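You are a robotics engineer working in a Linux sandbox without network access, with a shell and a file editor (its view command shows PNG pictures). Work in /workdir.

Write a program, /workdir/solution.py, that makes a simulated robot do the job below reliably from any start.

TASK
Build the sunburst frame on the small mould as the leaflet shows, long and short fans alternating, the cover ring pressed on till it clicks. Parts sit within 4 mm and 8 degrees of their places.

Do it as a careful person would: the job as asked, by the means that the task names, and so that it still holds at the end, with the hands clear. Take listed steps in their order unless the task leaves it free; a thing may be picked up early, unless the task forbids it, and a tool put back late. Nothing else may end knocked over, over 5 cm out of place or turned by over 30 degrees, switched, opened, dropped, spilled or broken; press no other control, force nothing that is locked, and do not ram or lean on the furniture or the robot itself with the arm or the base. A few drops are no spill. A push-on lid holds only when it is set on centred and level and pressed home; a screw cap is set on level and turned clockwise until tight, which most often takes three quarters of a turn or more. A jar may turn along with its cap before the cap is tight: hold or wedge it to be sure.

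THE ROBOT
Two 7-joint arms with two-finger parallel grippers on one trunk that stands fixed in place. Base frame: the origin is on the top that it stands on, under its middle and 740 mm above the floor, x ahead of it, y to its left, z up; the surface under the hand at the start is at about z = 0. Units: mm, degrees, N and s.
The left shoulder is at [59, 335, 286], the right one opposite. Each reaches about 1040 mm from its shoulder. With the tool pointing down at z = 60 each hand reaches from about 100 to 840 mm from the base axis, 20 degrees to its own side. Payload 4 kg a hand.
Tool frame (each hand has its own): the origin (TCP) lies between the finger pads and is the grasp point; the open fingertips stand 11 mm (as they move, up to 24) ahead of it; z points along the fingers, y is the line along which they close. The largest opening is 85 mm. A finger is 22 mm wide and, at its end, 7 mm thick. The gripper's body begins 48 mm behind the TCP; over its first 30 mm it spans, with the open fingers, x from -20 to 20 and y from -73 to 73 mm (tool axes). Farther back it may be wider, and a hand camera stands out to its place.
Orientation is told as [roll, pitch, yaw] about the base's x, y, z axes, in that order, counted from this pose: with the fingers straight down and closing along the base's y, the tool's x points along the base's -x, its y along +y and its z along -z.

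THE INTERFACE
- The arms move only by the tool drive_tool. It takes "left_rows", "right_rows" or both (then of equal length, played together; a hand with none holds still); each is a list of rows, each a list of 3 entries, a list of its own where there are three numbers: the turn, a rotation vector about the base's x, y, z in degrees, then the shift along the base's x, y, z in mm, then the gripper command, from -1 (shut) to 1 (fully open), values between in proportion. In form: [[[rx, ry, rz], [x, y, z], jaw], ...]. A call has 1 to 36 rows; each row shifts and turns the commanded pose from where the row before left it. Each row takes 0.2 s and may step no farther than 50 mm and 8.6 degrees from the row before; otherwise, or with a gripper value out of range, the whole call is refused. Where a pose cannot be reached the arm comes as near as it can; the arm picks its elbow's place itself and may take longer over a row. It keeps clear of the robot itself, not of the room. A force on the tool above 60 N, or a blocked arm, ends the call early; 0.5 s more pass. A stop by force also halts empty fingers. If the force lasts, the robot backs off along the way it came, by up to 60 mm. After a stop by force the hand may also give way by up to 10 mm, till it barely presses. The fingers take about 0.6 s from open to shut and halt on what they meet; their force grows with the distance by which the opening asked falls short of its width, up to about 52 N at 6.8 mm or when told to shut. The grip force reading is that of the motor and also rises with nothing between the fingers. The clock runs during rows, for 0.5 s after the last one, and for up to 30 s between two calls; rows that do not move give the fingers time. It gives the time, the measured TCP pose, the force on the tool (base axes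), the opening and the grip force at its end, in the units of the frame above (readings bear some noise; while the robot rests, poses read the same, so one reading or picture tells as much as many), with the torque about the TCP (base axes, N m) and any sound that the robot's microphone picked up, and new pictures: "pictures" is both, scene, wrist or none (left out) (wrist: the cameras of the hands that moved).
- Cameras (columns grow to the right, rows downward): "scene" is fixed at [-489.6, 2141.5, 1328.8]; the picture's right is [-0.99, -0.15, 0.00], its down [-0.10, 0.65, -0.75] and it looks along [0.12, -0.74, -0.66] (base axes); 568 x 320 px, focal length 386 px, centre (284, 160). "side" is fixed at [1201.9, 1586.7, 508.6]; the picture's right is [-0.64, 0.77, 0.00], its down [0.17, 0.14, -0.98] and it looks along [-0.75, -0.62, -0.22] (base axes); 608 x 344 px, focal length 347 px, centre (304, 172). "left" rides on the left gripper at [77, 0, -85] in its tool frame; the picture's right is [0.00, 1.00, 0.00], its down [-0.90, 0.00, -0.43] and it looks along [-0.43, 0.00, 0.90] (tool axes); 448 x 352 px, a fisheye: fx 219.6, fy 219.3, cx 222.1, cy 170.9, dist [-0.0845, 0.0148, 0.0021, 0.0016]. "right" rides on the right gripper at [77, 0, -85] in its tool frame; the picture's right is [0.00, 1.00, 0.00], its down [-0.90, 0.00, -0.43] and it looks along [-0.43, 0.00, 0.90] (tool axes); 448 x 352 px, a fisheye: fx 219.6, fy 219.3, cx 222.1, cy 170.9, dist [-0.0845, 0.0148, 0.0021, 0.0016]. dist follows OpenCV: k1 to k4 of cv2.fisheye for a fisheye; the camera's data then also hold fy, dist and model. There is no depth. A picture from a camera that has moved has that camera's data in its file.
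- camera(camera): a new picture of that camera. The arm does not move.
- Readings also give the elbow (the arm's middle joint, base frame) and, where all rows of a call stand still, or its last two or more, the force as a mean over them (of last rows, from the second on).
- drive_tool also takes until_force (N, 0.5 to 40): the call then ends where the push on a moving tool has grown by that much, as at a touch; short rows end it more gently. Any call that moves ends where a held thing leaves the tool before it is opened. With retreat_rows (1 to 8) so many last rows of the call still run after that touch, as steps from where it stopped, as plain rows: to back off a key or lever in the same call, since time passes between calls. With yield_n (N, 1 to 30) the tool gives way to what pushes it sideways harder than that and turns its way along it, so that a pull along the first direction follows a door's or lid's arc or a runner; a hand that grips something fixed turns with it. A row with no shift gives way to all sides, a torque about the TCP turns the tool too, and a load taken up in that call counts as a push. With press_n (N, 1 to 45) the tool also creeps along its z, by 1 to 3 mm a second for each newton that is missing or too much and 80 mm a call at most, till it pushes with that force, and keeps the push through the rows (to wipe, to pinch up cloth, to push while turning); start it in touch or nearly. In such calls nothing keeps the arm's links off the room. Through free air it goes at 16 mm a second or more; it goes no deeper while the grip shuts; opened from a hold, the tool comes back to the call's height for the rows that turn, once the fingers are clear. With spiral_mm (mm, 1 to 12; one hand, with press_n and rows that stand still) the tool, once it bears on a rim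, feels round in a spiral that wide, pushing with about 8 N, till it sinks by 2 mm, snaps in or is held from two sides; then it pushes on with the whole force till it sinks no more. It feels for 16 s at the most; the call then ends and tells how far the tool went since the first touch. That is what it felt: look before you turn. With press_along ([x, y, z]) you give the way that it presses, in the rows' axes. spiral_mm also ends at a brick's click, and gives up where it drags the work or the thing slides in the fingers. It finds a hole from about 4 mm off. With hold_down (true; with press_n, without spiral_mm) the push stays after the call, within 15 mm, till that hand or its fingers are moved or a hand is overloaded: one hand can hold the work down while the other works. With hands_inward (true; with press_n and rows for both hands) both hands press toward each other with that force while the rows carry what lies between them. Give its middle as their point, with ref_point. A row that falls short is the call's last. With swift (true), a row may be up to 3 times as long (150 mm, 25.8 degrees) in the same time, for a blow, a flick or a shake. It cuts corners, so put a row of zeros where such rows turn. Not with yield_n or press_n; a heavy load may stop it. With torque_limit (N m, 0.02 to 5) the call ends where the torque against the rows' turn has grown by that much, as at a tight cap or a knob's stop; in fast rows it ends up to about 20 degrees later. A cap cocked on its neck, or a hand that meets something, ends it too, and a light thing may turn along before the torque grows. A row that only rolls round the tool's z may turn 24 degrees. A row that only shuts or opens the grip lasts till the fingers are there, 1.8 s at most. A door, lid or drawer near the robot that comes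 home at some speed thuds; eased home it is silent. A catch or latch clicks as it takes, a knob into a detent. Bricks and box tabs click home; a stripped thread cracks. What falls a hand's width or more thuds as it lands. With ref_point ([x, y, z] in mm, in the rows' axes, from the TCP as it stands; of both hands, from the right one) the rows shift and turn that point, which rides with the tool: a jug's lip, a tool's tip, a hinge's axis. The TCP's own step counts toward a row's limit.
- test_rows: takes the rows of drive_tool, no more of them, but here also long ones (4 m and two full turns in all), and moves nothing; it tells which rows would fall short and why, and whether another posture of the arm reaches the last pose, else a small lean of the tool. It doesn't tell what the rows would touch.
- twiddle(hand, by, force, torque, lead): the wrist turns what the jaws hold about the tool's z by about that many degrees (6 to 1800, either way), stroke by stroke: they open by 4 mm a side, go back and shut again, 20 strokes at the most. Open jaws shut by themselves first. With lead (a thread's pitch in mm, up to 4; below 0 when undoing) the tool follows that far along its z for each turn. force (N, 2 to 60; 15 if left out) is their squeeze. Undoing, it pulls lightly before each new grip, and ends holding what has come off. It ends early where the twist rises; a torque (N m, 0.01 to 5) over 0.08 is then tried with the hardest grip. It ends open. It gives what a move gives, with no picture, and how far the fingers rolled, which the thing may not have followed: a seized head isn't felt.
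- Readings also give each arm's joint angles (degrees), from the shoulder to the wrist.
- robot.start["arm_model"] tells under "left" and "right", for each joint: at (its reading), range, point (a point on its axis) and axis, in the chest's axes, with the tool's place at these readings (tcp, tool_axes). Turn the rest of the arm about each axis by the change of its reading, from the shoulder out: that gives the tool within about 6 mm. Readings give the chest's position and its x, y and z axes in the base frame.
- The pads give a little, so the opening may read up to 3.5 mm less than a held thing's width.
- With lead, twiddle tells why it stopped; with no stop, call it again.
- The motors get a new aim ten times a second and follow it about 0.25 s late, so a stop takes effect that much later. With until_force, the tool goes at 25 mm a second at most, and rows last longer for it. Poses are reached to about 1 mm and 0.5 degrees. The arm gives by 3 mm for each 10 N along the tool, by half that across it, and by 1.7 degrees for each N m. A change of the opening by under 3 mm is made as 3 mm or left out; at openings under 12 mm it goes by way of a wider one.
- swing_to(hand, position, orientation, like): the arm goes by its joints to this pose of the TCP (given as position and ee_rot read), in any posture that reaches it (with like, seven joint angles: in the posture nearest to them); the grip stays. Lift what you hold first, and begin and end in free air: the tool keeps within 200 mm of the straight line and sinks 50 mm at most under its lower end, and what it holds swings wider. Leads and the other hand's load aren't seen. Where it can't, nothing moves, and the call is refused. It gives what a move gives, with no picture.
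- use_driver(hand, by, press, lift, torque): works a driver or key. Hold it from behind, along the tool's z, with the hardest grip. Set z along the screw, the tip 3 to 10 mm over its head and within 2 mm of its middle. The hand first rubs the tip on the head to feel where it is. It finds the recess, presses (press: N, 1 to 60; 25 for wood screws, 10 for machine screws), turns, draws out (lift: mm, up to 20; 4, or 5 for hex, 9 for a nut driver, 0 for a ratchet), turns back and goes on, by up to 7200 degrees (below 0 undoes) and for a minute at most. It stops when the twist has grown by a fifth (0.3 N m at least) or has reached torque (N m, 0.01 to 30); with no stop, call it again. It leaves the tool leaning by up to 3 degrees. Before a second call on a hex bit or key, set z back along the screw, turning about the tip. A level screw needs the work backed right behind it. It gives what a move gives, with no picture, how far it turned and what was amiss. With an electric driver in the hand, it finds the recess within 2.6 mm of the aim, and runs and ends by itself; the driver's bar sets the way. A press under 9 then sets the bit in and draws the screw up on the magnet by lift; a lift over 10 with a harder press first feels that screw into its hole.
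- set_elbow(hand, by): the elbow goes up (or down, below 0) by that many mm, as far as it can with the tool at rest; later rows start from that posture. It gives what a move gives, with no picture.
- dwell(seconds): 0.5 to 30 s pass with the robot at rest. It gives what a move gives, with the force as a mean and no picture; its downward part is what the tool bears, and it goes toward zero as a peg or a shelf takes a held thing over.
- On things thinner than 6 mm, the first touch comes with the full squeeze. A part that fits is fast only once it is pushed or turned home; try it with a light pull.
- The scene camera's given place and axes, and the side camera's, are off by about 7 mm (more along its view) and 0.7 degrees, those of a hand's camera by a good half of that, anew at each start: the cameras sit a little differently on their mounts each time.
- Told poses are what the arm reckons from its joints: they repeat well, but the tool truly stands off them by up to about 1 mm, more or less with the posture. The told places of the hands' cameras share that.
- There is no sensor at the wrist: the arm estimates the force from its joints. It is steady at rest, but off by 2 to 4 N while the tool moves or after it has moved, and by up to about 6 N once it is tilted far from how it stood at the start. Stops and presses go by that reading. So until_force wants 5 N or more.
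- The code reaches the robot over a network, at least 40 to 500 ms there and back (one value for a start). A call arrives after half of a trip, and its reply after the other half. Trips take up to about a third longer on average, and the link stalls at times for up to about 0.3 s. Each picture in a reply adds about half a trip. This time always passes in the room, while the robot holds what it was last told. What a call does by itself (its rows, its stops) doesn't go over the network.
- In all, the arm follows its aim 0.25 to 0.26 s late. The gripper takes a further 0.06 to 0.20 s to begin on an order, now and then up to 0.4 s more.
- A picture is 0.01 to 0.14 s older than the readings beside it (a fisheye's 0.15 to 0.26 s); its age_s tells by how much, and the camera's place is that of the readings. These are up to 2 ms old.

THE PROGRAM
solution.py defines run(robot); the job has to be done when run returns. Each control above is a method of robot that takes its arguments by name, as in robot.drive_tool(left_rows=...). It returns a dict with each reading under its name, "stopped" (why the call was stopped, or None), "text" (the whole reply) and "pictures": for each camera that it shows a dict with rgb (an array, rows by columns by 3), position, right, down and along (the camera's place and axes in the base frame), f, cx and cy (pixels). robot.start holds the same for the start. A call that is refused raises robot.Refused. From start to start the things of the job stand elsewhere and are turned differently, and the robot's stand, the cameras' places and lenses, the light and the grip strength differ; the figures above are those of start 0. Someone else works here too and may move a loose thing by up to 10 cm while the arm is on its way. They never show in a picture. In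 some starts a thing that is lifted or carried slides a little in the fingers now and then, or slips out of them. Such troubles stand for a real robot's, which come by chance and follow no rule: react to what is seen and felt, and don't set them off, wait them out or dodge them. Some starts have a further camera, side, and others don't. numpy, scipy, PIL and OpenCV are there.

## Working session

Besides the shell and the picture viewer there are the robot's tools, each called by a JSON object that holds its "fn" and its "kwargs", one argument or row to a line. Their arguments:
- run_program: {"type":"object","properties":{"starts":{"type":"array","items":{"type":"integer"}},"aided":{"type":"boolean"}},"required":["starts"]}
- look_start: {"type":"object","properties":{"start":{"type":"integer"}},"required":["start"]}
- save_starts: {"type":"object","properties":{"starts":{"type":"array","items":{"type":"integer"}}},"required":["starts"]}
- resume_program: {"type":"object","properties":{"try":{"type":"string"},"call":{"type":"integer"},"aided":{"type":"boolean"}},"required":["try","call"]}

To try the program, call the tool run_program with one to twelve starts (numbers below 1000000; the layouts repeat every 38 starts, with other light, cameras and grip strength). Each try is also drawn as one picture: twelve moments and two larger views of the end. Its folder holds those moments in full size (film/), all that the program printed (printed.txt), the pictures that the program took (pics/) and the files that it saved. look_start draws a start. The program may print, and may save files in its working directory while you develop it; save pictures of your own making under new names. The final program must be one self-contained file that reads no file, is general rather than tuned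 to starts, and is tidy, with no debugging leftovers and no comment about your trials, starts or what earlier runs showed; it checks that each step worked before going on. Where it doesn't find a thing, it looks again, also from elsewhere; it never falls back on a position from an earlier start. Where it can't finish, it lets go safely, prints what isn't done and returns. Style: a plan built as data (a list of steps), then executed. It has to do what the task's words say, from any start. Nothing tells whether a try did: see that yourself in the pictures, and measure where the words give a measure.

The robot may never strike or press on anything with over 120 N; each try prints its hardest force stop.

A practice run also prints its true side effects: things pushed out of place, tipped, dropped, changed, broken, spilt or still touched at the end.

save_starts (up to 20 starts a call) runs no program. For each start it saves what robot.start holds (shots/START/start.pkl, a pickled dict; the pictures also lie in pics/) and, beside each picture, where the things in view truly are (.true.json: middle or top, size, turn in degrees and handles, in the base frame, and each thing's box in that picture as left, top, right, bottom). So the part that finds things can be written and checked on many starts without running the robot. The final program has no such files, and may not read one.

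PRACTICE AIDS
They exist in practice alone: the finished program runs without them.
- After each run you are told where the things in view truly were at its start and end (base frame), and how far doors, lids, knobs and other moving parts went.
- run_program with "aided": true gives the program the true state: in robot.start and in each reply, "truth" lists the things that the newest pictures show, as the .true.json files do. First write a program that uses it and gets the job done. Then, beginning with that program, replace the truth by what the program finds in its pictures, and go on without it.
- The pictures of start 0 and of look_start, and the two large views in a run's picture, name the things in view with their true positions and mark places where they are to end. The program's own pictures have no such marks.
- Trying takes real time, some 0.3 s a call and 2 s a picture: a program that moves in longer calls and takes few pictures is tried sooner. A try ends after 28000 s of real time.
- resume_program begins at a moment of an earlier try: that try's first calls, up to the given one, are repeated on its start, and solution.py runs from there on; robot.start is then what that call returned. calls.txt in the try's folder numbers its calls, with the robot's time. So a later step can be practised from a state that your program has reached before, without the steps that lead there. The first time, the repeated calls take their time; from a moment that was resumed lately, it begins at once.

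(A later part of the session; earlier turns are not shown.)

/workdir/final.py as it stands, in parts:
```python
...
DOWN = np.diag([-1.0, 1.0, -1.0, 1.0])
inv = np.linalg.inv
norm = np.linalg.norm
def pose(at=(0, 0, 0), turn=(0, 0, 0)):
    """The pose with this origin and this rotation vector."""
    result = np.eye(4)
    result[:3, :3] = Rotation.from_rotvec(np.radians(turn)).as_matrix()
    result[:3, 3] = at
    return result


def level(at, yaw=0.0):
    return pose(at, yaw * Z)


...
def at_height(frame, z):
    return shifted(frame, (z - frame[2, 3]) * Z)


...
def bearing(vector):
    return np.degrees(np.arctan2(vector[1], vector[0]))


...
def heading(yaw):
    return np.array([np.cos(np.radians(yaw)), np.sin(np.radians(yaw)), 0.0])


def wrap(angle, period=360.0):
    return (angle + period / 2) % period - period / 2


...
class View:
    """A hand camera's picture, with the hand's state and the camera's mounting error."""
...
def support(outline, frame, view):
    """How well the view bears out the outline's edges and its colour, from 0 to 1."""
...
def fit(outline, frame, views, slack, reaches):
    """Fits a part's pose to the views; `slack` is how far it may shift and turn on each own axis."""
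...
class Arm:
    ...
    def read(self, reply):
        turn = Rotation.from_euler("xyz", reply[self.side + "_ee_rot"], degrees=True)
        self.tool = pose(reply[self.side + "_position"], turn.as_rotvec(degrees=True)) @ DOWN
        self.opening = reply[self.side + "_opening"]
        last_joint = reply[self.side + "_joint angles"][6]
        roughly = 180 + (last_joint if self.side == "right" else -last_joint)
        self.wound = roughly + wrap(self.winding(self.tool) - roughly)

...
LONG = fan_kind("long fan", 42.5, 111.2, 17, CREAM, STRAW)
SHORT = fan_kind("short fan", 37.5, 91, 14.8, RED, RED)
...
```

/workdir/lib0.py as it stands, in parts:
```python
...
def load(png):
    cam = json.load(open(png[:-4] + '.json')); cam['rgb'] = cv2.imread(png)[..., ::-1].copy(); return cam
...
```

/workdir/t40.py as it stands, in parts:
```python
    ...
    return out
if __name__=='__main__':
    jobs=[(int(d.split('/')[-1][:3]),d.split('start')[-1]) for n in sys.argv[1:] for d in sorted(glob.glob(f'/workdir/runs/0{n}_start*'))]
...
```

View /workdir/v/m508.png

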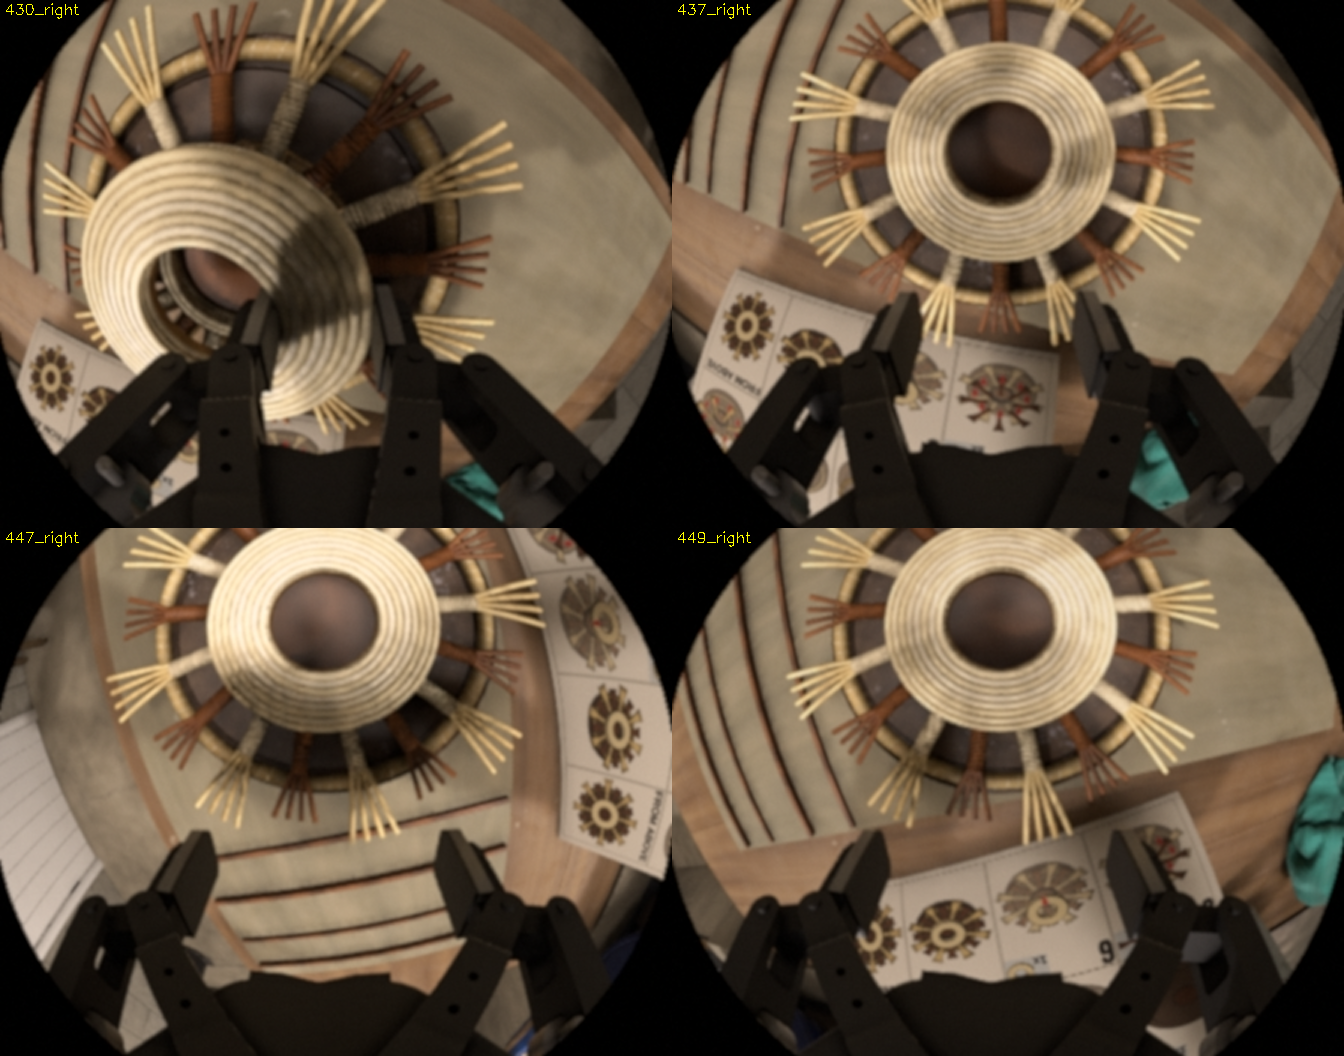

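```bash
cd /workdir && cat t37.py | head -50; cat src/d_arm.py; sed -n 290,325p src/e_builder.py
```

```text
import glob,re,collections,numpy as np
st=collections.defaultdict(list)
for f in sorted(glob.glob('runs/0[12]*_start*/log.txt')):
    n=int(f.split('/')[1][:3])
    if n<17: continue
    L=open(f).read().split('\n')
    ctx=''
    fin=False
    for i,l in enumerate(L):
        m=re.match(r'(comb|check|inspect|press|confirm|audit)\b',l)
        if m: ctx=m.group(1)
        if l.startswith('press') or 'press_n' in l: fin=True
        m=re.match(r'\s+measure sits (.+?) \[(.*?)\] d \[(.*?)\] \[(.*?)\] sup (.*)',l)
        if m:
            sup=max(map(float,m.group(5).split()))
            d=np.array(m.group(3).split(),float); t=np.array(m.group(4).split(),float)
            bad='not seated' in L[i+1]
            st[(m.group(1),ctx,fin,bad)].append((sup,np.hypot(*d[:2]),np.linalg.norm(t),f.split('/')[1],i+1))
for k in sorted(st):
    v=st[k]; s=np.array([x[0] for x in v])
    print(k,len(v),'sup min/5%/med/max',np.round([s.min(),np.percentile(s,5),np.median(s),s.max()],2))
    if k[3] and k[1]=='comb':
        print('     ',[(x[0],round(x[1],1),round(x[2],1),x[3]) for x in sorted(v,reverse=True)[:5]])
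    if not k[3] and k[1]=='comb':
        print('     ACCEPTED',[(x[0],round(x[1],1),round(x[2],1),x[3],x[4]) for x in sorted(v)[:8]])
# ---------------------------------------------------------------- the arms

WRIST = 309.5               # from the TCP back to the centre of the wrist
REACH = (265.0, 708.0)      # the least and the most between shoulder and wrist
UPPER_ARM = 421.0
FOLD = 350.0                # a wrist nearer than this to the top of the upright upper arm flips the shoulder
KEEP_OFF = 230.0            # the least between the TCP and the axis of the other arm's foot
LOW, HIGH = 130.0, 310.0    # heights of the TCP that clear the work, and all else on the table
AT_EASE = [-30, 15, 0, 95, 0, 74, 30]   # joint angles with room to move every way


class Setback(Exception):
    """Something went otherwise than planned, and the step has to be tried again."""


class Unfinished(Exception):
    """A step cannot be done."""


def hand(at, yaw, lean=0.0):
    """A tool pose with the fingers down and the camera behind them, looking along `yaw`."""
    return level(at, yaw) @ pose(turn=lean * Y) @ DOWN


def facing(tool):
    return yaw_of(tool @ DOWN)


def clear_of(tool, height):
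    """The pose, raised if need be so that the shut fingers do not touch a surface at this height."""
    lowest = carry(tool, [(x, 0, fingertip(12)) for x in (-11, 11)])[:, 2].min()
    return shifted(tool, max(0.0, height + 2 - lowest) * Z)


class Arm:
    """One arm with its gripper and its camera."""

    def __init__(self, robot, side):
        self.robot, self.side = robot, side
        self.shoulder, self.neighbour = (
            np.add(robot.start["chest position"], robot.start["arm_model"][name]["point"][1])
            for name in (side, "right" if side == "left" else "left"))
        self.mount, self.sounds = np.eye(4), []
        self.mould = None       # the mould's pose, as measured together with the camera's mounting error
        self.read(robot.start)
        self.aim, self.jaws, self.parked = self.tool, 85.0, False

    def read(self, reply):
        turn = Rotation.from_euler("xyz", reply[self.side + "_ee_rot"], degrees=True)
        self.tool = pose(reply[self.side + "_position"], turn.as_rotvec(degrees=True)) @ DOWN
        self.opening = reply[self.side + "_opening"]
        last_joint = reply[self.side + "_joint angles"][6]
        roughly = 180 + (last_joint if self.side == "right" else -last_joint)
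        self.wound = roughly + wrap(self.winding(self.tool) - roughly)

    def outward(self, tool):
        return bearing(tool[:3, 3] - self.shoulder)

    def winding(self, tool):
        """How far the wrist is wound at a pose; it cannot turn on past 0 or 360."""
        return (facing(tool) - self.outward(tool)) % 360

    def nearest(self, tool):
        """The pose, shifted level by as little as it takes to bring it within reach."""
        away = (tool[:3, 3] - self.neighbour)[:2]
        tool = shifted(tool, max(0.0, KEEP_OFF - norm(away)) * heading(bearing(away)))
        wrist = carry(tool, -WRIST * Z) - self.shoulder
        least, most = np.square(REACH) - wrist[2] ** 2
        limits = np.sqrt([max(least, FOLD ** 2 - (wrist[2] - UPPER_ARM) ** 2, 0), most])
        out = norm(wrist[:2])
        return shifted(tool, (np.clip(out, *limits) - out) * heading(bearing(wrist)))

    def reaches(self, tool):
        """Whether the arm can come down on the pose from above."""
        return all(apart(goal, self.nearest(goal)) < 0.01 for goal in (tool, shifted(tool, 35 * Z)))

    def rows(self, goals, step):
        rows, start, wound = [], self.aim, self.wound
        for goal in goals:
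            turn = wrap(facing(goal) - facing(start))
            wound += turn - wrap(self.outward(goal) - self.outward(start))
            if abs(wound - 180) > (180 if abs(turn) > 20 else 195):
                turn, wound = turn + wound % 360 - wound, wound % 360
            shift = goal[:3, 3] - start[:3, 3]
            tilt = turn_of(inv(start) @ pose(turn=-turn * Z) @ goal)
            count = int(max(norm(shift) / step, (abs(turn) + norm(tilt)) / 8.4)) + 1
            way = [pose(turn=part * turn * Z) @ start @ pose(turn=part * tilt)
                   for part in np.linspace(0, 1, count + 1)]
            rows += [self.row(turn_of(b @ inv(a)), shift / count) for a, b in zip(way, way[1:])]
            start = goal
        return rows

    def row(self, turn=(0, 0, 0), shift=(0, 0, 0)):
        return [list(map(float, turn)), list(map(float, shift)), float(self.jaws / 42.5 - 1)]

    def play(self, rows, **options):
        """Sends the rows. Returns why they were stopped, if they were."""
        self.parked = False
        for first in range(0, len(rows), 36):
            try:
                reply = self.robot.drive_tool(**{self.side + "_rows": rows[first:first + 36]},
                                              pictures="none", **options)
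            except self.robot.Refused as refusal:
                raise Setback(refusal) from refusal
            self.read(reply)
            self.sounds += [reply["heard"]] if "heard" in reply else []
            if reply["stopped"]:
                self.aim = self.tool
                return reply["stopped"]
        return None

    def is_at(self, goal):
        error = inv(goal) @ self.tool
        return norm(error[:3, 3]) < 4 and norm(turn_of(error)) < 2.5

    def move(self, *goals, step=40.0):
        """Goes through the poses in free air, and tells whether the last one was reached."""
        stopped = self.play(self.rows(goals, step) + [self.row()])
        if stopped:
            raise Setback(stopped)
        arrived, error = self.is_at(goals[-1]), inv(goals[-1]) @ self.tool
        self.aim = goals[-1] @ pose(0.35 * error[:3, 3], 0.35 * turn_of(error)) if arrived else self.tool
        return arrived

    def travel(self, goal, height=LOW, step=40.0):
        """Goes up, across at no less than `height`, and down."""
        top = max(height, self.aim[2, 3], goal[2, 3])
        return self.move(*(self.nearest(at_height(end, top)) for end in (self.aim, goal)), goal, step=step)

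    def feel(self, goal, step, force):
        """Goes slowly toward the pose, till something is met."""
        if not self.play(self.rows([goal], step), until_force=force):
            self.aim = goal if self.is_at(goal) else self.tool

    def grip(self, opening):
        self.jaws = opening
        self.play([self.row()] * 2)

    def look(self):
        picture = self.robot.camera(camera=self.side)["pictures"][self.side]
        return View(picture, self.tool, self.opening, self.mount)

    def look_at(self, aimed, distance, ahead, aside=0.0):
        """A view from that far back along a tool pose which has its TCP on the thing to be seen."""
        goal = self.nearest(aimed @ pose((-ahead, aside, -distance)))
        if not self.travel(goal):
            self.park()
            self.travel(goal)
        return self.look()

    def park(self):
        """Takes the hand up and out of the way, and the arm into an easy posture."""
        if self.parked:
            return
        goal = hand((self.shoulder[0] + 330, self.shoulder[1] + np.sign(self.shoulder[1]) * 220, HIGH + 50), 180)
        self.move(self.nearest(at_height(self.aim, goal[2, 3])))
        try:
            self.read(self.robot.swing_to(hand=self.side, position=goal[:3, 3].tolist(), orientation=[0, 0, 180],
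                                          like=AT_EASE))
            self.aim = self.tool
        except self.robot.Refused:
            self.move(goal)
        self.parked = self.is_at(goal)


                costs[attempt] = self.cost(attempt, take, put)
        return min(costs, key=costs.get, default=None)

    def cost(self, attempt, take, put):
        """What speaks against an attempt: a lean, a change of arms, an uneasy posture, a grip tried in vain.
        A finger needs room between the hoop and the slotted ring that lies inside it. Between the long fans
        there is room for a short one's first grip only."""
        kind, arm, tip = attempt.kind, attempt.arm, carry(attempt.grip, 23 * Z)
        cost = (tilt_of(take) + tilt_of(put)) / 8 + (arm is not self.arm)
        for old in self.tried(kind, attempt.frame):
            cost += 2 * (norm(tip - carry(old.grip, 23 * Z)) < (4 if kind.is_fan else 45)) + 0.4 * (old.arm is arm)
        if kind is HOOP:
            cost += 2 * any(apart(take, ring.frame) < 97 for ring in self.sightings[RING])
        if not kind.is_fan:
            return cost + max(0, 280 - apart(take, self.centre)) / 25 + sum(
                ((arm.winding(tool) - 180) / 70) ** 2 - norm(tool[:2, 3]) / 150 + norm(tool[:3, 3] - arm.shoulder) / 300
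                for tool in (take, put))
        inward = carry(kind.grips[0], 23 * Z)[0] - tip[0]
        cost += inward / 20 + sum(abs(norm(tool[:3, 3] - arm.shoulder) - 520) for tool in (take, put)) / 1000
        if attempt.rack is not None:
            return cost + 3
        cramped = kind is SHORT and attempt.grip is not kind.grips[0]
        return cost + 13 * is_askew(kind, attempt.frame) + cramped * (4 + 2 * inward)

    def track(self, view):
        """Measures the slotted ring anew, or the mould until the ring is on it. They may have been moved."""
        outline, starts = (RING if (RING, 0) in self.placed else MOULD).outline, [self.centre]
        if support(outline, self.centre, view) < 0.5:
            starts += [level(frame[:3, 3], yaw_of(self.centre))
                       for frame in spot(outline, [view], self.centre[:3, 3], 110, MOULD.rests, (), 1)]
        found = best_fit(outline, starts, view, (3, 3, 0, 0, 0, 2))
        if found.worth > 0.6:
            self.centre = found.frame

    # ------------------------------------------------------------ handling
```

```bash
cd /workdir && cat t39.py | head -40; ls runs/031_start508/pics | head -20; python3 - <<'EOF'
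import pickle
R=pickle.load(open('/workdir/runs/031_start508/replies.pkl','rb'))
for r in R[390:393]: print(r[0], {k:v for k,v in r[1].items() if 'rows' not in k}, {k:(v if k!='text' else '') for k,v in r[2].items()})
EOF
cat runs/031_start508/pics/437_right.json
```

```text
import glob,re,sys,numpy as np,pickle
np.set_printoptions(precision=2,suppress=True,linewidth=200,sign=' ')
h=lambda a:np.array([np.cos(np.radians(a)),np.sin(np.radians(a))])
rows=[]
for n in sys.argv[1:]:
  for f in sorted(glob.glob(f'runs/0{n}_start*/log.txt')):
    L=open(f).read().split('\n'); M={};side=None;ctx='';cur=None;fin=False;ring=None;done={};tool=None
    for i,l in enumerate(L):
        m=re.match(r'mount (\w+) \[.*?\] \[.*?\] \[(\S+) (\S+)',l)
        if m: M[m[1]]=np.array([float(m[2]),float(m[3])])
        m=re.match(r"  #\d+ camera \{'camera': '(\w+)'",l)
        if m: side=m[1]
        if 'press_n' in l: fin=True
        m=re.match(r'  #\d+ t\d+ [lr] n(\d+) (until_force=6 )?\[(\S+), (\S+), (\S+)\] \[(\S+), (\S+), (\S+)\]',l)
        if m and cur is not None and ctx=='put':
            cur['tools'].append((bool(m[2]),np.array([float(m[k]) for k in (3,4,5,6,7,8)])))
        m=re.match(r'(check|put|inspect|find|comb) ?(long fan|short fan)? ?(\d+)?(?: \[(\S+) (\S+) (\S+))?',l)
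        if m:
            ctx=m[1]
            if ctx=='put': cur=dict(run=f[5:17],kind=m[2],slot=int(m[3]),held=float(m[4]),tools=[],M=M) if m[2] else None
        m=re.match(r'   measure track slotted ring \[(\S+) (\S+) \S+ y(\S+)',l)
        if m:
            ring=np.array([float(m[k]) for k in(1,2,3)])
            if cur is not None and ctx=='put': cur['ring_put']=ring; cur['side']=side
        m=re.match(r'   measure in_hand \w+ fan .* d \[\s*(\S+)',l)
        if m and cur is not None: cur['inhand']=float(m[1])
        m=re.match(r'   measure sits (long fan|short fan) \[(\S+) (\S+) \S+ y(\S+)',l)
        if m and not fin:
            p=np.array([float(m[k]) for k in(2,3,4)]); mid=p[:2]+(55.6 if m[1]=='long fan' else 45.5)*h(p[2])
            if ctx=='check' and cur is not None:
                cur['check']=mid; cur['ring_check']=ring; done[cur['slot']]=cur
            elif ctx=='inspect':
                for c in done.values():
                    if np.linalg.norm(c['check']-mid)<10: c['audit']=mid;c['ring_audit']=ring;c['aside']=side
    rows+=[c for c in done.values() if 'audit' in c]
pickle.dump(rows,open('rows.pkl','wb'))
def err(c,p,cen,yaw):
    a=yaw+22.5*c['slot']; R=100.9 if c['kind']=='long fan' else 90.8
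    d=p-cen-R*h(a); return np.array([d@h(a),d@h(a+90)])
for kind in('long fan','short fan'):
000_left.json
000_left.png
000_right.json
000_right.png
000_scene.json
000_scene.png
000_side.json
000_side.png
008_left.json
008_left.png
011_left.json
011_left.png
013_left.json
013_left.png
016_left.json
016_left.png
018_left.json
018_left.png
021_left.json
021_left.png
drive_tool {'pictures': 'none'} {'stopped': None, 'text': '', 'time': 661.2, 'left_position': [393.0, 554.5, 360.1], 'left_ee_rot': [-0.1, -0.2, -179.8], 'left_ft_force': [3.6, 0.1, 1.0], 'left_mean force': [3.65, 0.21, 0.95], 'left_ft_torque': [-0.06, 0.36, 0.07], 'left_opening': 85.0, 'left_grasp_force': 0.0, 'left_joint angles': [-30.5, 12.1, 4.5, 83.0, -0.8, 85.1, 34.8], 'left_elbow': [133.0, 380.1, 696.9], 'right_position': [508.9, -38.1, 182.9], 'right_ee_rot': [0.3, -0.1, -157.6], 'right_ft_force': [-1.1, -0.2, 0.9], 'right_mean force': [-0.64, -0.59, 0.7], 'right_ft_torque': [0.35, -0.24, -0.05], 'right_opening': 60.5, 'right_grasp_force': 0.0, 'right_joint angles': [28.0, 37.1, -8.9, 77.9, 6.2, 65.6, -15.3], 'right_elbow': [286.0, -216.2, 621.9], "right joints allow a turn about the tool's z of": [200.0, -220.0], 'chest position': [0.0, 0.1, 285.7], 'chest axes': [[1.0, 0.0, 0.0], [0.0, 1.0, 0.0], [0.0, 0.0, 1.0]], 'pictures': {}}
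camera {'camera': 'right'} {'stopped': None, 'text': '', 'taken': '', 'pictures': {'right': {'position': array([579.7,  -7.6, 266.3]), 'right': array([ 0.3802, -0.9249,  0.0054]), 'down': array([-0.8347, -0.3407,  0.4328]), 'along': array([-0.3984, -0.1691, -0.9015]), 'f': 219.6, 'cx': 222.1, 'cy': 170.9, 'fy': 219.3, 'dist': array([-0.0845,  0.0148,  0.0021,  0.0016]), 'model': 'fisheye', 'age_s': 0.194}}}
drive_tool {'pictures': 'none'} {'stopped': None, 'text': '', 'time': 663.6, 'left_position': [393.0, 554.4, 360.1], 'left_ee_rot': [-0.1, -0.2, -179.8], 'left_ft_force': [3.7, 0.3, 1.0], 'left_ft_torque': [-0.08, 0.37, 0.07], 'left_opening': 85.0, 'left_grasp_force': 0.0, 'left_joint angles': [-30.5, 12.1, 4.5, 83.0, -0.8, 85.1, 34.8], 'left_elbow': [133.8, 380.2, 696.9], 'right_position': [555.2, -19.0, 111.4], 'right_ee_rot': [0.3, -0.2, -157.6], 'right_ft_force': [0.5, 0.2, 0.2], 'right_ft_torque': [0.14, 0.13, 0.12], 'right_opening': 85.0, 'right_grasp_force': 0.1, 'right_joint angles': [28.2, 47.8, -7.8, 70.9, 6.9, 62.0, -14.4], 'right_elbow': [336.9, -188.2, 568.9], "right joints allow a turn about the tool's z of": [200.0, -220.0], 'chest position': [0.0, 0.1, 285.7], 'chest axes': [[1.0, 0.0, 0.0], [0.0, 1.0, 0.0], [0.0, 0.0, 1.0]], 'pictures': {}}
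{"position": [579.7, -7.6, 266.3], "right": [0.3802, -0.9249, 0.0054], "down": [-0.8347, -0.3407, 0.4328], "along": [-0.3984, -0.1691, -0.9015], "f": 219.6, "cx": 222.1, "cy": 170.9, "fy": 219.3, "dist": [-0.0845, 0.0148, 0.0021, 0.0016], "model": "fisheye", "age_s": 0.194}
```

```bash
cd /workdir && cat > rv.py <<'EOF'
import re, glob, pickle, numpy as np, cv2
from final import *
np.set_printoptions(precision=1,suppress=True,linewidth=220,sign=' ')
def load(d):
    L=open(d+'/log.txt').read().split('\n'); R=pickle.load(open(d+'/replies.pkl','rb'))
    mount={}; mould={}
    for l in L:
        m=re.match(r'mount (\w+) \[(.*?)\] \[(.*?)\] \[(\S+) (\S+)',l)
        if m: mount[m[1]]=pose(np.array(m[2].split(),float),np.array(m[3].split(),float)); mould[m[1]]=np.array([float(m[4]),float(m[5]),57])
    pics=sorted(p for p in glob.glob(d+'/pics/*.png') if not p.split('/')[-1].startswith('000'))
    views={}; last=None; k=0
    for n,(name,kw,rep) in enumerate(R):
        if name=='camera':
            s=kw['camera']; p=dict(rep['pictures'][s]); f=pics[k]; k+=1
            t=Rotation.from_euler('xyz',last[s+'_ee_rot'],degrees=True)
            tool=pose(last[s+'_position'],t.as_rotvec(degrees=True))@DOWN
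            views[n]=(s,f,p,tool,last[s+'_opening'])
        else: last=rep
    def view(n):
        s,f,p,tool,op=views[n]; p=dict(p,rgb=cv2.imread(f)[...,::-1]); v=View(p,tool,op,mount[s]); v.side=s; v.file=f; return v
    def after(i):
        return [int(m[1]) for l in L[i:] for m in [re.match(r'  #(\d+) camera',l)] if m]
    return L,R,view,after,mould
EOF
cat > t43.py <<'EOF'
import sys
from rv import *
for d in sorted(sum((glob.glob(f'runs/{a}*') for a in sys.argv[1:]),[])):
    L,R,view,after,mould=load(d)
    ins=[i for i,l in enumerate(L) if l.startswith('inspect')]
    pc=[i for i,l in enumerate(L) if l.startswith('put cover')][-1]; cc=[i for i,l in enumerate(L) if l.startswith('check cover')][-1]
    yaw0=[float(m[1]) for l in L[ins[-2]:pc] for m in [re.match(r'   measure track slotted ring \[\S+ \S+ \S+ y(\S+)',l)] if m][-1]
    sets=dict(audit=after(ins[-2])[:4],held=after(pc)[:1],seton=after(cc)[:1],final=after(ins[-1])[:4])
    print(d); print('   yaw  ',' '.join(f'{wrap(yaw0+22.5*s):5.0f}' for s in range(16)))
    for name,ns in sets.items():
        V=[view(n) for n in ns]; c=mould[V[0].side]; out=[]
        for s in range(16):
            k=SHORT if s%2 else LONG; yaw=yaw0+22.5*s
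            seat=at_height(level(c+45.3*heading(yaw),yaw),68)
            o=k.outline if name=='audit' else k.covered
            best=max((fit(o,seat@pose(dx*X),V,(3,1,.05,.05,.05,1.5),(3,2,1.5)) for dx in(0,3,6)),key=lambda f:sum(support(o,f,v) for v in V))
            sp=max(support(o,best,v) for v in V)
            out.append(f'{(inv(seat)@best)[0,3]:5.1f}' if sp>.6 else '    .')
        print(f'   {name:5}',' '.join(out))
EOF
python3 t43.py 031_start508 031_start501 031_start505 031_start507 031_start510
```

```text
runs/031_start501
   yaw      90   113   135   158  -180  -157  -135  -112   -90   -67   -45   -22     0    23    45    68
   audit  -0.5   0.0  -0.2  -0.0  -1.1  -1.8  -1.3  -1.4  -1.0  -1.2  -0.3  -1.0  -0.7  -0.2  -0.1  -1.0
   held      .     .     .     .     .     .     .     .     .  -0.8  -0.2  -1.0   0.0  -0.6  -0.2  -1.7
   seton  -1.2  -0.3  -0.1   0.6   3.8   1.7   3.7   1.5  -0.1  -0.7  -0.4  -1.2   0.8     .   5.6  -1.5
   final  -0.1   0.4  -0.0   0.1   3.4   3.5   3.7   1.2  -0.3  -0.9  -0.4  -1.0  -0.5   0.1  -0.0  -0.6
runs/031_start505
   yaw      90   113   135   158  -180  -157  -135  -112   -90   -67   -45   -22     0    23    45    68
   audit  -0.8  -1.1  -0.5  -1.2  -1.0  -1.3  -0.3  -1.7  -2.0  -0.4  -1.1  -0.7  -0.2  -1.3  -0.2  -0.8
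   held      .     .     .     .     .     .     .     .     .  -0.9  -1.7  -1.3   1.1  -2.0  -1.1  -1.2
   seton  -2.0  -2.0  -1.1  -1.4  -0.1   0.3   4.1  -0.6   1.9  -0.1   2.1   0.5   0.6     .   0.4  -1.9
   final  -1.2  -1.6  -1.3  -1.6  -1.2  -0.9  -0.9  -0.8   1.7  -0.0   2.4   1.2   0.7   1.0  -0.2  -0.9
runs/031_start507
   yaw      91   113   136   158  -179  -157  -134  -112   -89   -67   -44   -22     1    23    46    68
   audit   0.1  -1.6  -0.8  -0.5  -0.6  -0.1   0.5   1.2   1.6   0.5   0.6   0.6   0.6   0.9   0.1  -1.2
   held      .     .     .     .     .     .     .     .     .   0.6   0.4   0.7   1.3   0.8   3.4     .
   seton   0.7  -0.2  -0.2  -0.3   0.4   0.8   4.6   1.0   1.5   0.3   1.7   0.2  -0.3     .   3.0  -0.5
   final   0.9  -0.4  -0.9  -0.9  -0.5   1.6  -0.1   0.8   1.2   0.6   1.8   1.1   0.7   1.3   0.9   0.0
runs/031_start508
   yaw      90   112   135   157   180  -158  -135  -113   -90   -68   -45   -23    -0    22    45    67
   audit  -0.1  -0.9   0.5  -1.1  -0.1  -1.4  -1.5  -1.9  -1.6  -1.8  -0.8  -1.2  -0.8  -0.7  -0.7  -0.0
   held      .     .     .     .     .     .     .     .     .  -2.7  -2.4  -1.8  -0.5  -1.8   3.8     .
   seton  -0.4  -1.4   0.3  -1.3  -0.6  -1.5   2.8  -2.0  -1.0  -0.4   2.8   5.4   3.4     .  -0.5  -0.0
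   final   0.4  -1.0   0.3  -1.6  -0.7  -1.4  -1.8  -1.9  -1.2  -0.6   2.4   5.7   6.1   4.9   0.7   1.0
runs/031_start510
   yaw      90   112   135   157   180  -158  -135  -113   -90   -68   -45   -23    -0    22    45    67
   audit   0.7  -0.4   0.4  -0.7  -0.0   0.2  -0.2  -1.9  -0.5  -0.7  -0.7  -1.5  -0.6  -0.5   0.3  -0.9
   held      .     .     .     .     .     .     .     .     .  -0.4   0.0  -0.9   1.0  -0.0   1.5     .
   seton  -0.0  -0.7   0.1  -0.5   0.3   2.8   0.9  -1.1  -0.1  -0.4  -0.3  -1.4   0.1     .   0.5  -1.0
   final   0.9  -0.2   0.1  -1.1  -0.1   0.2  -0.5  -1.7  -0.4  -0.6  -0.4  -1.2  -0.4   0.3   0.9   0.1
```

```bash
cd /workdir && nproc && cat > t44.py <<'EOF'
import sys
from rv import *
from multiprocessing import Pool
def one(d):
  try:
    L,R,view,after,mould=load(d)
    ins=[i for i,l in enumerate(L) if l.startswith('inspect')]
    pc=[i for i,l in enumerate(L) if l.startswith('put cover')][-1]; cc=[i for i,l in enumerate(L) if l.startswith('check cover')][-1]
    ia=[i for i in ins if i<pc][-1]
    tr=[np.array(m.groups(),float) for l in L[ia:pc] for m in [re.match(r'   measure track slotted ring \[(\S+) (\S+) \S+ y(\S+)',l)] if m]
    yaw0=tr[-1][2]
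    rad={}; side={}
    for name,ns in dict(audit=after(ia)[:4],final=after(ins[-1])[:4]).items():
        V=[view(n) for n in ns]; c=mould[V[0].side]; out=[]; side[name]=V[0].side
        for s in range(16):
            k=SHORT if s%2 else LONG; yaw=yaw0+22.5*s
            seat=at_height(level(c+45.3*heading(yaw),yaw),68)
            o=k.outline if name=='audit' else k.covered
            best=max((fit(o,seat@pose(dx*X),V,(3,1,.05,.05,.05,1.5),(3,2,1.5)) for dx in((0,) if name=='audit' else (0,4))),key=lambda f:sum(support(o,f,v) for v in V))
            out.append((inv(seat)@best)[0,3])
        rad[name]=np.array(out)
    # where the cover was, by the right arm, when it stopped
    seg='\n'.join(L[pc:cc])
    ih=np.array(re.findall(r'measure in_hand cover ring \[(\S+) (\S+) (\S+)',seg)[-1],float)
    tools=[np.array(t,float) for t in re.findall(r'#\d+ t\d+ [lr] n\d+ (?:until_force=6 )?\[(\S+), (\S+), (\S+)\]',seg)]
    t0,t1,t2=tools[-5],tools[-4],tools[-3]
    ringA=np.mean(tr,0)[:2]; ring=ringA+(mould['right']-mould[side['audit']])[:2]
    cover=ih+t2-t0
    stop=re.findall(r'until_force=6.*Fz (\S+).*?(?:row (\d+)|$)',seg,re.M)[-1]
    return dict(d=d,yaw0=yaw0,rad=rad,err=cover[:2]-ring,exe=cover[:2]-tr[-1][:2],arms=(mould[side['audit']]-mould['right'])[:2],z=cover[2],stop=stop,scatter=tr[-1][:2]-ringA,slide=(t2-t1)[:2])
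  except Exception as e: print(d,repr(e))
if __name__=='__main__':
    D=sorted(sum((glob.glob(f'runs/{a}*') for a in sys.argv[1:]),[]))
    res=[r for r in Pool(4).map(one,D) if r]; pickle.dump(res,open('t44.pkl','wb'))
    for r in res:
        dr=r['rad']['final']-r['rad']['audit']; sm=(np.roll(dr,1)+dr+np.roll(dr,-1))/3; r['kick']=sm.max()-np.median(dr); r['dir']=wrap(r['yaw0']+22.5*sm.argmax())
    for r in sorted(res,key=lambda r:-r['kick']):
        print(r['d'][5:],'kick %.1f dir %4.0f | err %.1f dir %4.0f'%(r['kick'],r['dir'],norm(r['err']),bearing(r['err'])),'arms',r['arms'],'exe',r['exe'],'scat',r['scatter'],'z %.1f'%r['z'],r['stop'],'final max %.1f'%r['rad']['final'].max())
EOF
OMP_NUM_THREADS=1 python3 t44.py 026 027 028 029 031
```

```text
2
028_start411 kick 10.9 dir -178 | err 1.0 dir  -46 arms [-0.2 -0.7] exe [ 0.9  0.2] scat [ 0.  -0.2] z 71.8 ('1.2', '22') final max 11.9
031_start508 kick 6.1 dir   -0 | err 1.5 dir  -19 arms [ 1.6  0.1] exe [-0.2 -0.1] scat [ 0.  -0.5] z 70.4 ('3.0', '20') final max 6.2
029_start415 kick 5.8 dir -134 | err 0.8 dir   11 arms [ 0.4  0.5] exe [ 0.4 -0.2] scat [ 0.  -0.2] z 71.2 ('-1.0', '22') final max 11.0
031_start501 kick 4.5 dir -157 | err 0.8 dir  -88 arms [-0.2 -1.1] exe [ 0.5  0.5] scat [-0.3 -0.2] z 71.6 ('0.5', '22') final max 3.7
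028_start403 kick 4.0 dir  135 | err 0.1 dir   -0 arms [-0.1  0.1] exe [ 0.5 -0.2] scat [-0.3  0.1] z 70.7 ('1.5', '22') final max 10.4
029_start422 kick 3.6 dir -179 | err 1.0 dir   -3 arms [ 0.5 -0.1] exe [ 0.4 -0.1] scat [ 0.1  0.1] z 70.1 ('2.2', '22') final max 11.0
027_start199 kick 2.8 dir -112 | err 1.5 dir  -83 arms [-1.1 -1.6] exe [ 0.8  0.3] scat [ 0.5 -0.1] z 70.6 ('0.5', '22') final max 1.5
031_start505 kick 2.5 dir  -67 | err 2.5 dir  -35 arms [ 1.6 -1.7] exe [ 0.6  0.4] scat [-0.2 -0.1] z 70.5 ('0.9', '22') final max 2.4
027_start294 kick 2.3 dir -157 | err 0.7 dir    4 arms [-0.2  0.3] exe [ 0.7  0.2] scat [ 0.2 -0.5] z 71.1 ('0.8', '22') final max 6.3
028_start404 kick 1.9 dir    0 | err 1.2 dir   20 arms [ 0.6  0.3] exe [ 0.7 -0. ] scat [-0.1  0.1] z 70.9 ('0.8', '20') final max 1.8
029_start428 kick 1.8 dir   90 | err 1.4 dir   69 arms [ 0.1  1.5] exe [ 0.7 -0. ] scat [-0.3 -0.2] z 70.6 ('2.2', '21') final max 1.5
026_start203 kick 1.6 dir    0 | err 2.3 dir  -11 arms [ 1.1 -0.1] exe [ 1.1  0.1] scat [ 0.1 -0.4] z 71.1 ('1.6', '22') final max 0.4
029_start413 kick 1.6 dir   45 | err 1.9 dir   79 arms [ 0.1  1.2] exe [ 0.3  0.9] scat [-0.  -0.2] z 71.0 ('4.8', '') final max 2.0
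027_start189 kick 1.5 dir -135 | err 1.3 dir  -71 arms [ 0.1 -0.9] exe [ 0.2 -0.2] scat [ 0.1 -0.1] z 70.6 ('-0.5', '22') final max 1.9
031_start502 kick 1.4 dir    0 | err 1.6 dir   49 arms [ 0.3  0.9] exe [ 0.6  0.5] scat [ 0.1 -0.2] z 70.1 ('-0.2', '22') final max 1.0
026_start200 kick 1.2 dir -180 | err 0.7 dir  -88 arms [-0.2 -0.6] exe [ 0.6 -0.1] scat [-0.4  0. ] z 71.2 ('2.4', '22') final max 2.3
026_start224 kick 1.1 dir   23 | err 1.7 dir   37 arms [ 0.3  0.9] exe [ 1.1  0.3] scat [-0.  -0.2] z 71.1 ('1.6', '22') final max 4.2
029_start416 kick 1.1 dir   88 | err 0.6 dir  -67 arms [-0.8 -1.1] exe [ 1.2  0.6] scat [-0.1 -0.1] z 70.7 ('1.5', '22') final max 3.0
027_start196 kick 1.0 dir   67 | err 1.1 dir   87 arms [-0.6  0.6] exe [ 0.5  0.7] scat [ 0.2 -0.2] z 70.9 ('1.2', '22') final max 1.5
027_start191 kick 1.0 dir   45 | err 0.3 dir  132 arms [-1.   0.6] exe [ 1.1 -0.1] scat [-0.3 -0.3] z 71.2 ('5.0', '') final max 1.6
026_start256 kick 0.9 dir  -89 | err 0.9 dir  -60 arms [ 0.3 -1.3] exe [ 0.1  0.7] scat [ 0.  -0.2] z 71.0 ('2.0', '22') final max 1.6
028_start406 kick 0.9 dir   68 | err 1.5 dir    0 arms [ 0.2  0.4] exe [ 1.2 -0.1] scat [ 0.1 -0.3] z 71.2 ('3.3', '') final max 1.4
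029_start332 kick 0.8 dir   44 | err 1.5 dir   30 arms [ 0.1  0.9] exe [ 1.  0.] scat [ 0.2 -0.2] z 72.6 ('0.8', '21') final max 1.0
029_start425 kick 0.8 dir   90 | err 1.0 dir   67 arms [ 0.1  0.4] exe [ 0.3  0.8] scat [-0.  -0.3] z 71.3 ('0.6', '22') final max 2.2
027_start193 kick 0.8 dir -180 | err 0.6 dir -109 arms [-0.4 -0.6] exe [ 0.4  0. ] scat [-0.2  0. ] z 70.7 ('1.5', '22') final max 1.1
031_start506 kick 0.8 dir   68 | err 0.2 dir   51 arms [-0.6  0.3] exe [ 0.8 -0.1] scat [-0.1 -0.1] z 70.5 ('2.3', '') final max 1.2
031_start504 kick 0.8 dir   -0 | err 0.9 dir  -48 arms [ 0.4 -1. ] exe [ 0.3  0.5] scat [-0.1 -0.2] z 71.7 ('0.8', '22') final max 1.8
031_start507 kick 0.7 dir   91 | err 1.2 dir   68 arms [-0.6  0.9] exe [ 1.1  0.3] scat [-0.1 -0.1] z 70.3 ('0.4', '22') final max 1.3
026_start219 kick 0.7 dir   45 | err 0.7 dir  -11 arms [ 0.5  0. ] exe [ 0.3  0.1] scat [-0.1 -0.2] z 70.6 ('1.7', '22') final max 3.5
031_start510 kick 0.7 dir   45 | err 1.3 dir   31 arms [ 0.4  0.6] exe [ 0.6  0.1] scat [ 0.1 -0. ] z 70.2 ('2.0', '21') final max 0.9
026_start218 kick 0.6 dir   90 | err 0.8 dir   58 arms [ 0.2  0.6] exe [ 0.4 -0.1] scat [-0.2  0.2] z 72.1 ('-0.1', '22') final max 2.1
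028_start401 kick 0.6 dir  -44 | err 1.3 dir  -54 arms [ 0.3 -0.6] exe [ 0.8 -0.1] scat [-0.3 -0.4] z 73.2 ('1.8', '22') final max 0.8
027_start192 kick 0.6 dir   45 | err 1.1 dir   53 arms [ 0.3  0.7] exe [ 0.1 -0.1] scat [ 0.2  0.2] z 71.1 ('0.8', '22') final max 2.2
026_start194 kick 0.6 dir   46 | err 0.8 dir    2 arms [ 0.9  0.3] exe [ 0.1 -0. ] scat [-0.2 -0.3] z 70.7 ('3.0', '22') final max 0.9
028_start408 kick 0.5 dir   90 | err 1.0 dir -125 arms [-0.3 -0.6] exe [ 0.2  0.1] scat [-0.4 -0.3] z 70.8 ('0.2', '20') final max 1.0
026_start221 kick 0.5 dir   22 | err 0.7 dir    6 arms [ 0.   0.5] exe [ 0.6 -0.2] scat [ 0.1 -0.2] z 70.2 ('1.0', '22') final max 1.1
028_start405 kick 0.5 dir   68 | err 0.8 dir -136 arms [-0.5  0.4] exe [ 0.2 -0.9] scat [-0.2 -0. ] z 70.4 ('0.4', '22') final max 1.4
027_start332 kick 0.5 dir   22 | err 1.1 dir    8 arms [ 0.2  0.9] exe [ 0.8 -0.6] scat [ 0.1 -0.1] z 70.6 ('1.7', '22') final max 1.2
028_start402 kick 0.5 dir -158 | err 1.2 dir  -53 arms [ 0.  0.] exe [ 0.3 -0.8] scat [ 0.4 -0.2] z 70.7 ('0.5', '22') final max 2.4
029_start189 kick 0.5 dir   23 | err 0.9 dir  -53 arms [ 0.2 -0.8] exe [ 0.1 -0.1] scat [ 0.2  0.2] z 70.8 ('-1.1', '22') final max 2.2
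026_start223 kick 0.5 dir    0 | err 0.3 dir   30 arms [-0.2  0.6] exe [ 0.6  0.1] scat [-0.1 -0.5] z 70.2 ('4.9', '') final max 1.7
031_start503 kick 0.5 dir    1 | err 1.2 dir  -32 arms [ 1.2 -0.5] exe [ 0.5  0.2] scat [-0.6 -0.4] z 71.3 ('-0.9', '22') final max 0.4
027_start198 kick 0.5 dir    0 | err 1.0 dir    1 arms [ 0.4  0.3] exe [ 0.7  0.1] scat [-0.1 -0.4] z 70.1 ('3.0', '') final max 1.6
026_start217 kick 0.5 dir   23 | err 0.1 dir  153 arms [-1.2 -0.1] exe [ 1.2  0.2] scat [-0.  -0.1] z 70.6 ('6.0', '') final max 0.8
031_start500 kick 0.4 dir   67 | err 0.1 dir   72 arms [-0.1  0. ] exe [ 0.1  0.4] scat [ 0.  -0.3] z 71.2 ('1.2', '22') final max 0.8
028_start409 kick 0.4 dir   90 | err 0.7 dir   92 arms [ 0.   0.1] exe [ 0.3  0.7] scat [-0.3 -0.1] z 70.7 ('-0.2', '22') final max 1.7
027_start195 kick 0.4 dir -180 | err 0.5 dir -106 arms [-0.6 -0.5] exe [ 0.9  0.3] scat [-0.5 -0.3] z 70.6 ('0.6', '22') final max 2.2
029_start412 kick 0.4 dir   68 | err 0.1 dir   90 arms [-0.4  0.3] exe [ 0.1  0.2] scat [ 0.3 -0.4] z 70.9 ('3.0', '22') final max 2.9
031_start509 kick 0.4 dir    0 | err 0.9 dir   84 arms [-0.8  0.7] exe [ 1.   0.2] scat [-0.1  0. ] z 71.3 ('1.3', '22') final max 0.5
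028_start400 kick 0.4 dir  -22 | err 1.5 dir  -20 arms [ 1.  -0.3] exe [ 0.2 -0.1] scat [ 0.2 -0.1] z 71.2 ('-0.2', '22') final max 1.5
027_start190 kick 0.3 dir   68 | err 0.3 dir  -60 arms [-0.2 -0.4] exe [ 0.2  0.4] scat [ 0.2 -0.3] z 71.7 ('0.5', '21') final max 1.3
029_start193 kick 0.3 dir  -22 | err 0.9 dir   -8 arms [-0.3 -0.5] exe [ 1.1  0.5] scat [ 0.1 -0.1] z 70.9 ('0.6', '22') final max 1.1
029_start417 kick 0.3 dir   68 | err 1.1 dir   -6 arms [ 0.5 -0.2] exe [ 0.5  0.2] scat [ 0.1 -0.1] z 70.6 ('1.6', '22') final max 1.3
026_start197 kick 0.3 dir   90 | err 1.2 dir   27 arms [ 1.1  0.9] exe [ 0.1 -0.2] scat [-0.2 -0.2] z 71.6 ('1.4', '22') final max 1.9
028_start410 kick 0.3 dir   90 | err 0.4 dir  -59 arms [-0.6 -0.3] exe [ 1.1  0.4] scat [-0.3 -0.5] z 70.8 ('0.3', '22') final max 2.5
031_start511 kick 0.3 dir  -22 | err 1.3 dir -129 arms [-1.2 -0.8] exe [ 0.8  0.2] scat [-0.4 -0.4] z 70.8 ('1.1', '22') final max 0.8
027_start188 kick 0.3 dir   22 | err 0.8 dir  -22 arms [ 0.2 -0.3] exe [ 0.2  0.4] scat [ 0.3 -0.4] z 70.8 ('0.9', '22') final max 0.6
026_start216 kick 0.3 dir   90 | err 0.9 dir   -3 arms [ 0.  -0.4] exe [ 0.9  0.6] scat [-0.  -0.2] z 70.5 ('1.2', '22') final max 0.8
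028_start407 kick 0.2 dir  -22 | err 0.9 dir  -67 arms [-0.4 -0.1] exe [ 0.9 -0.6] scat [-0.2 -0.1] z 71.6 ('0.8', '20') final max 1.3
029_start414 kick 0.2 dir   68 | err 0.7 dir -130 arms [-1.  -0.4] exe [ 0.5  0.1] scat [ 0.1 -0.2] z 71.7 ('0.5', '22') final max 1.3
```

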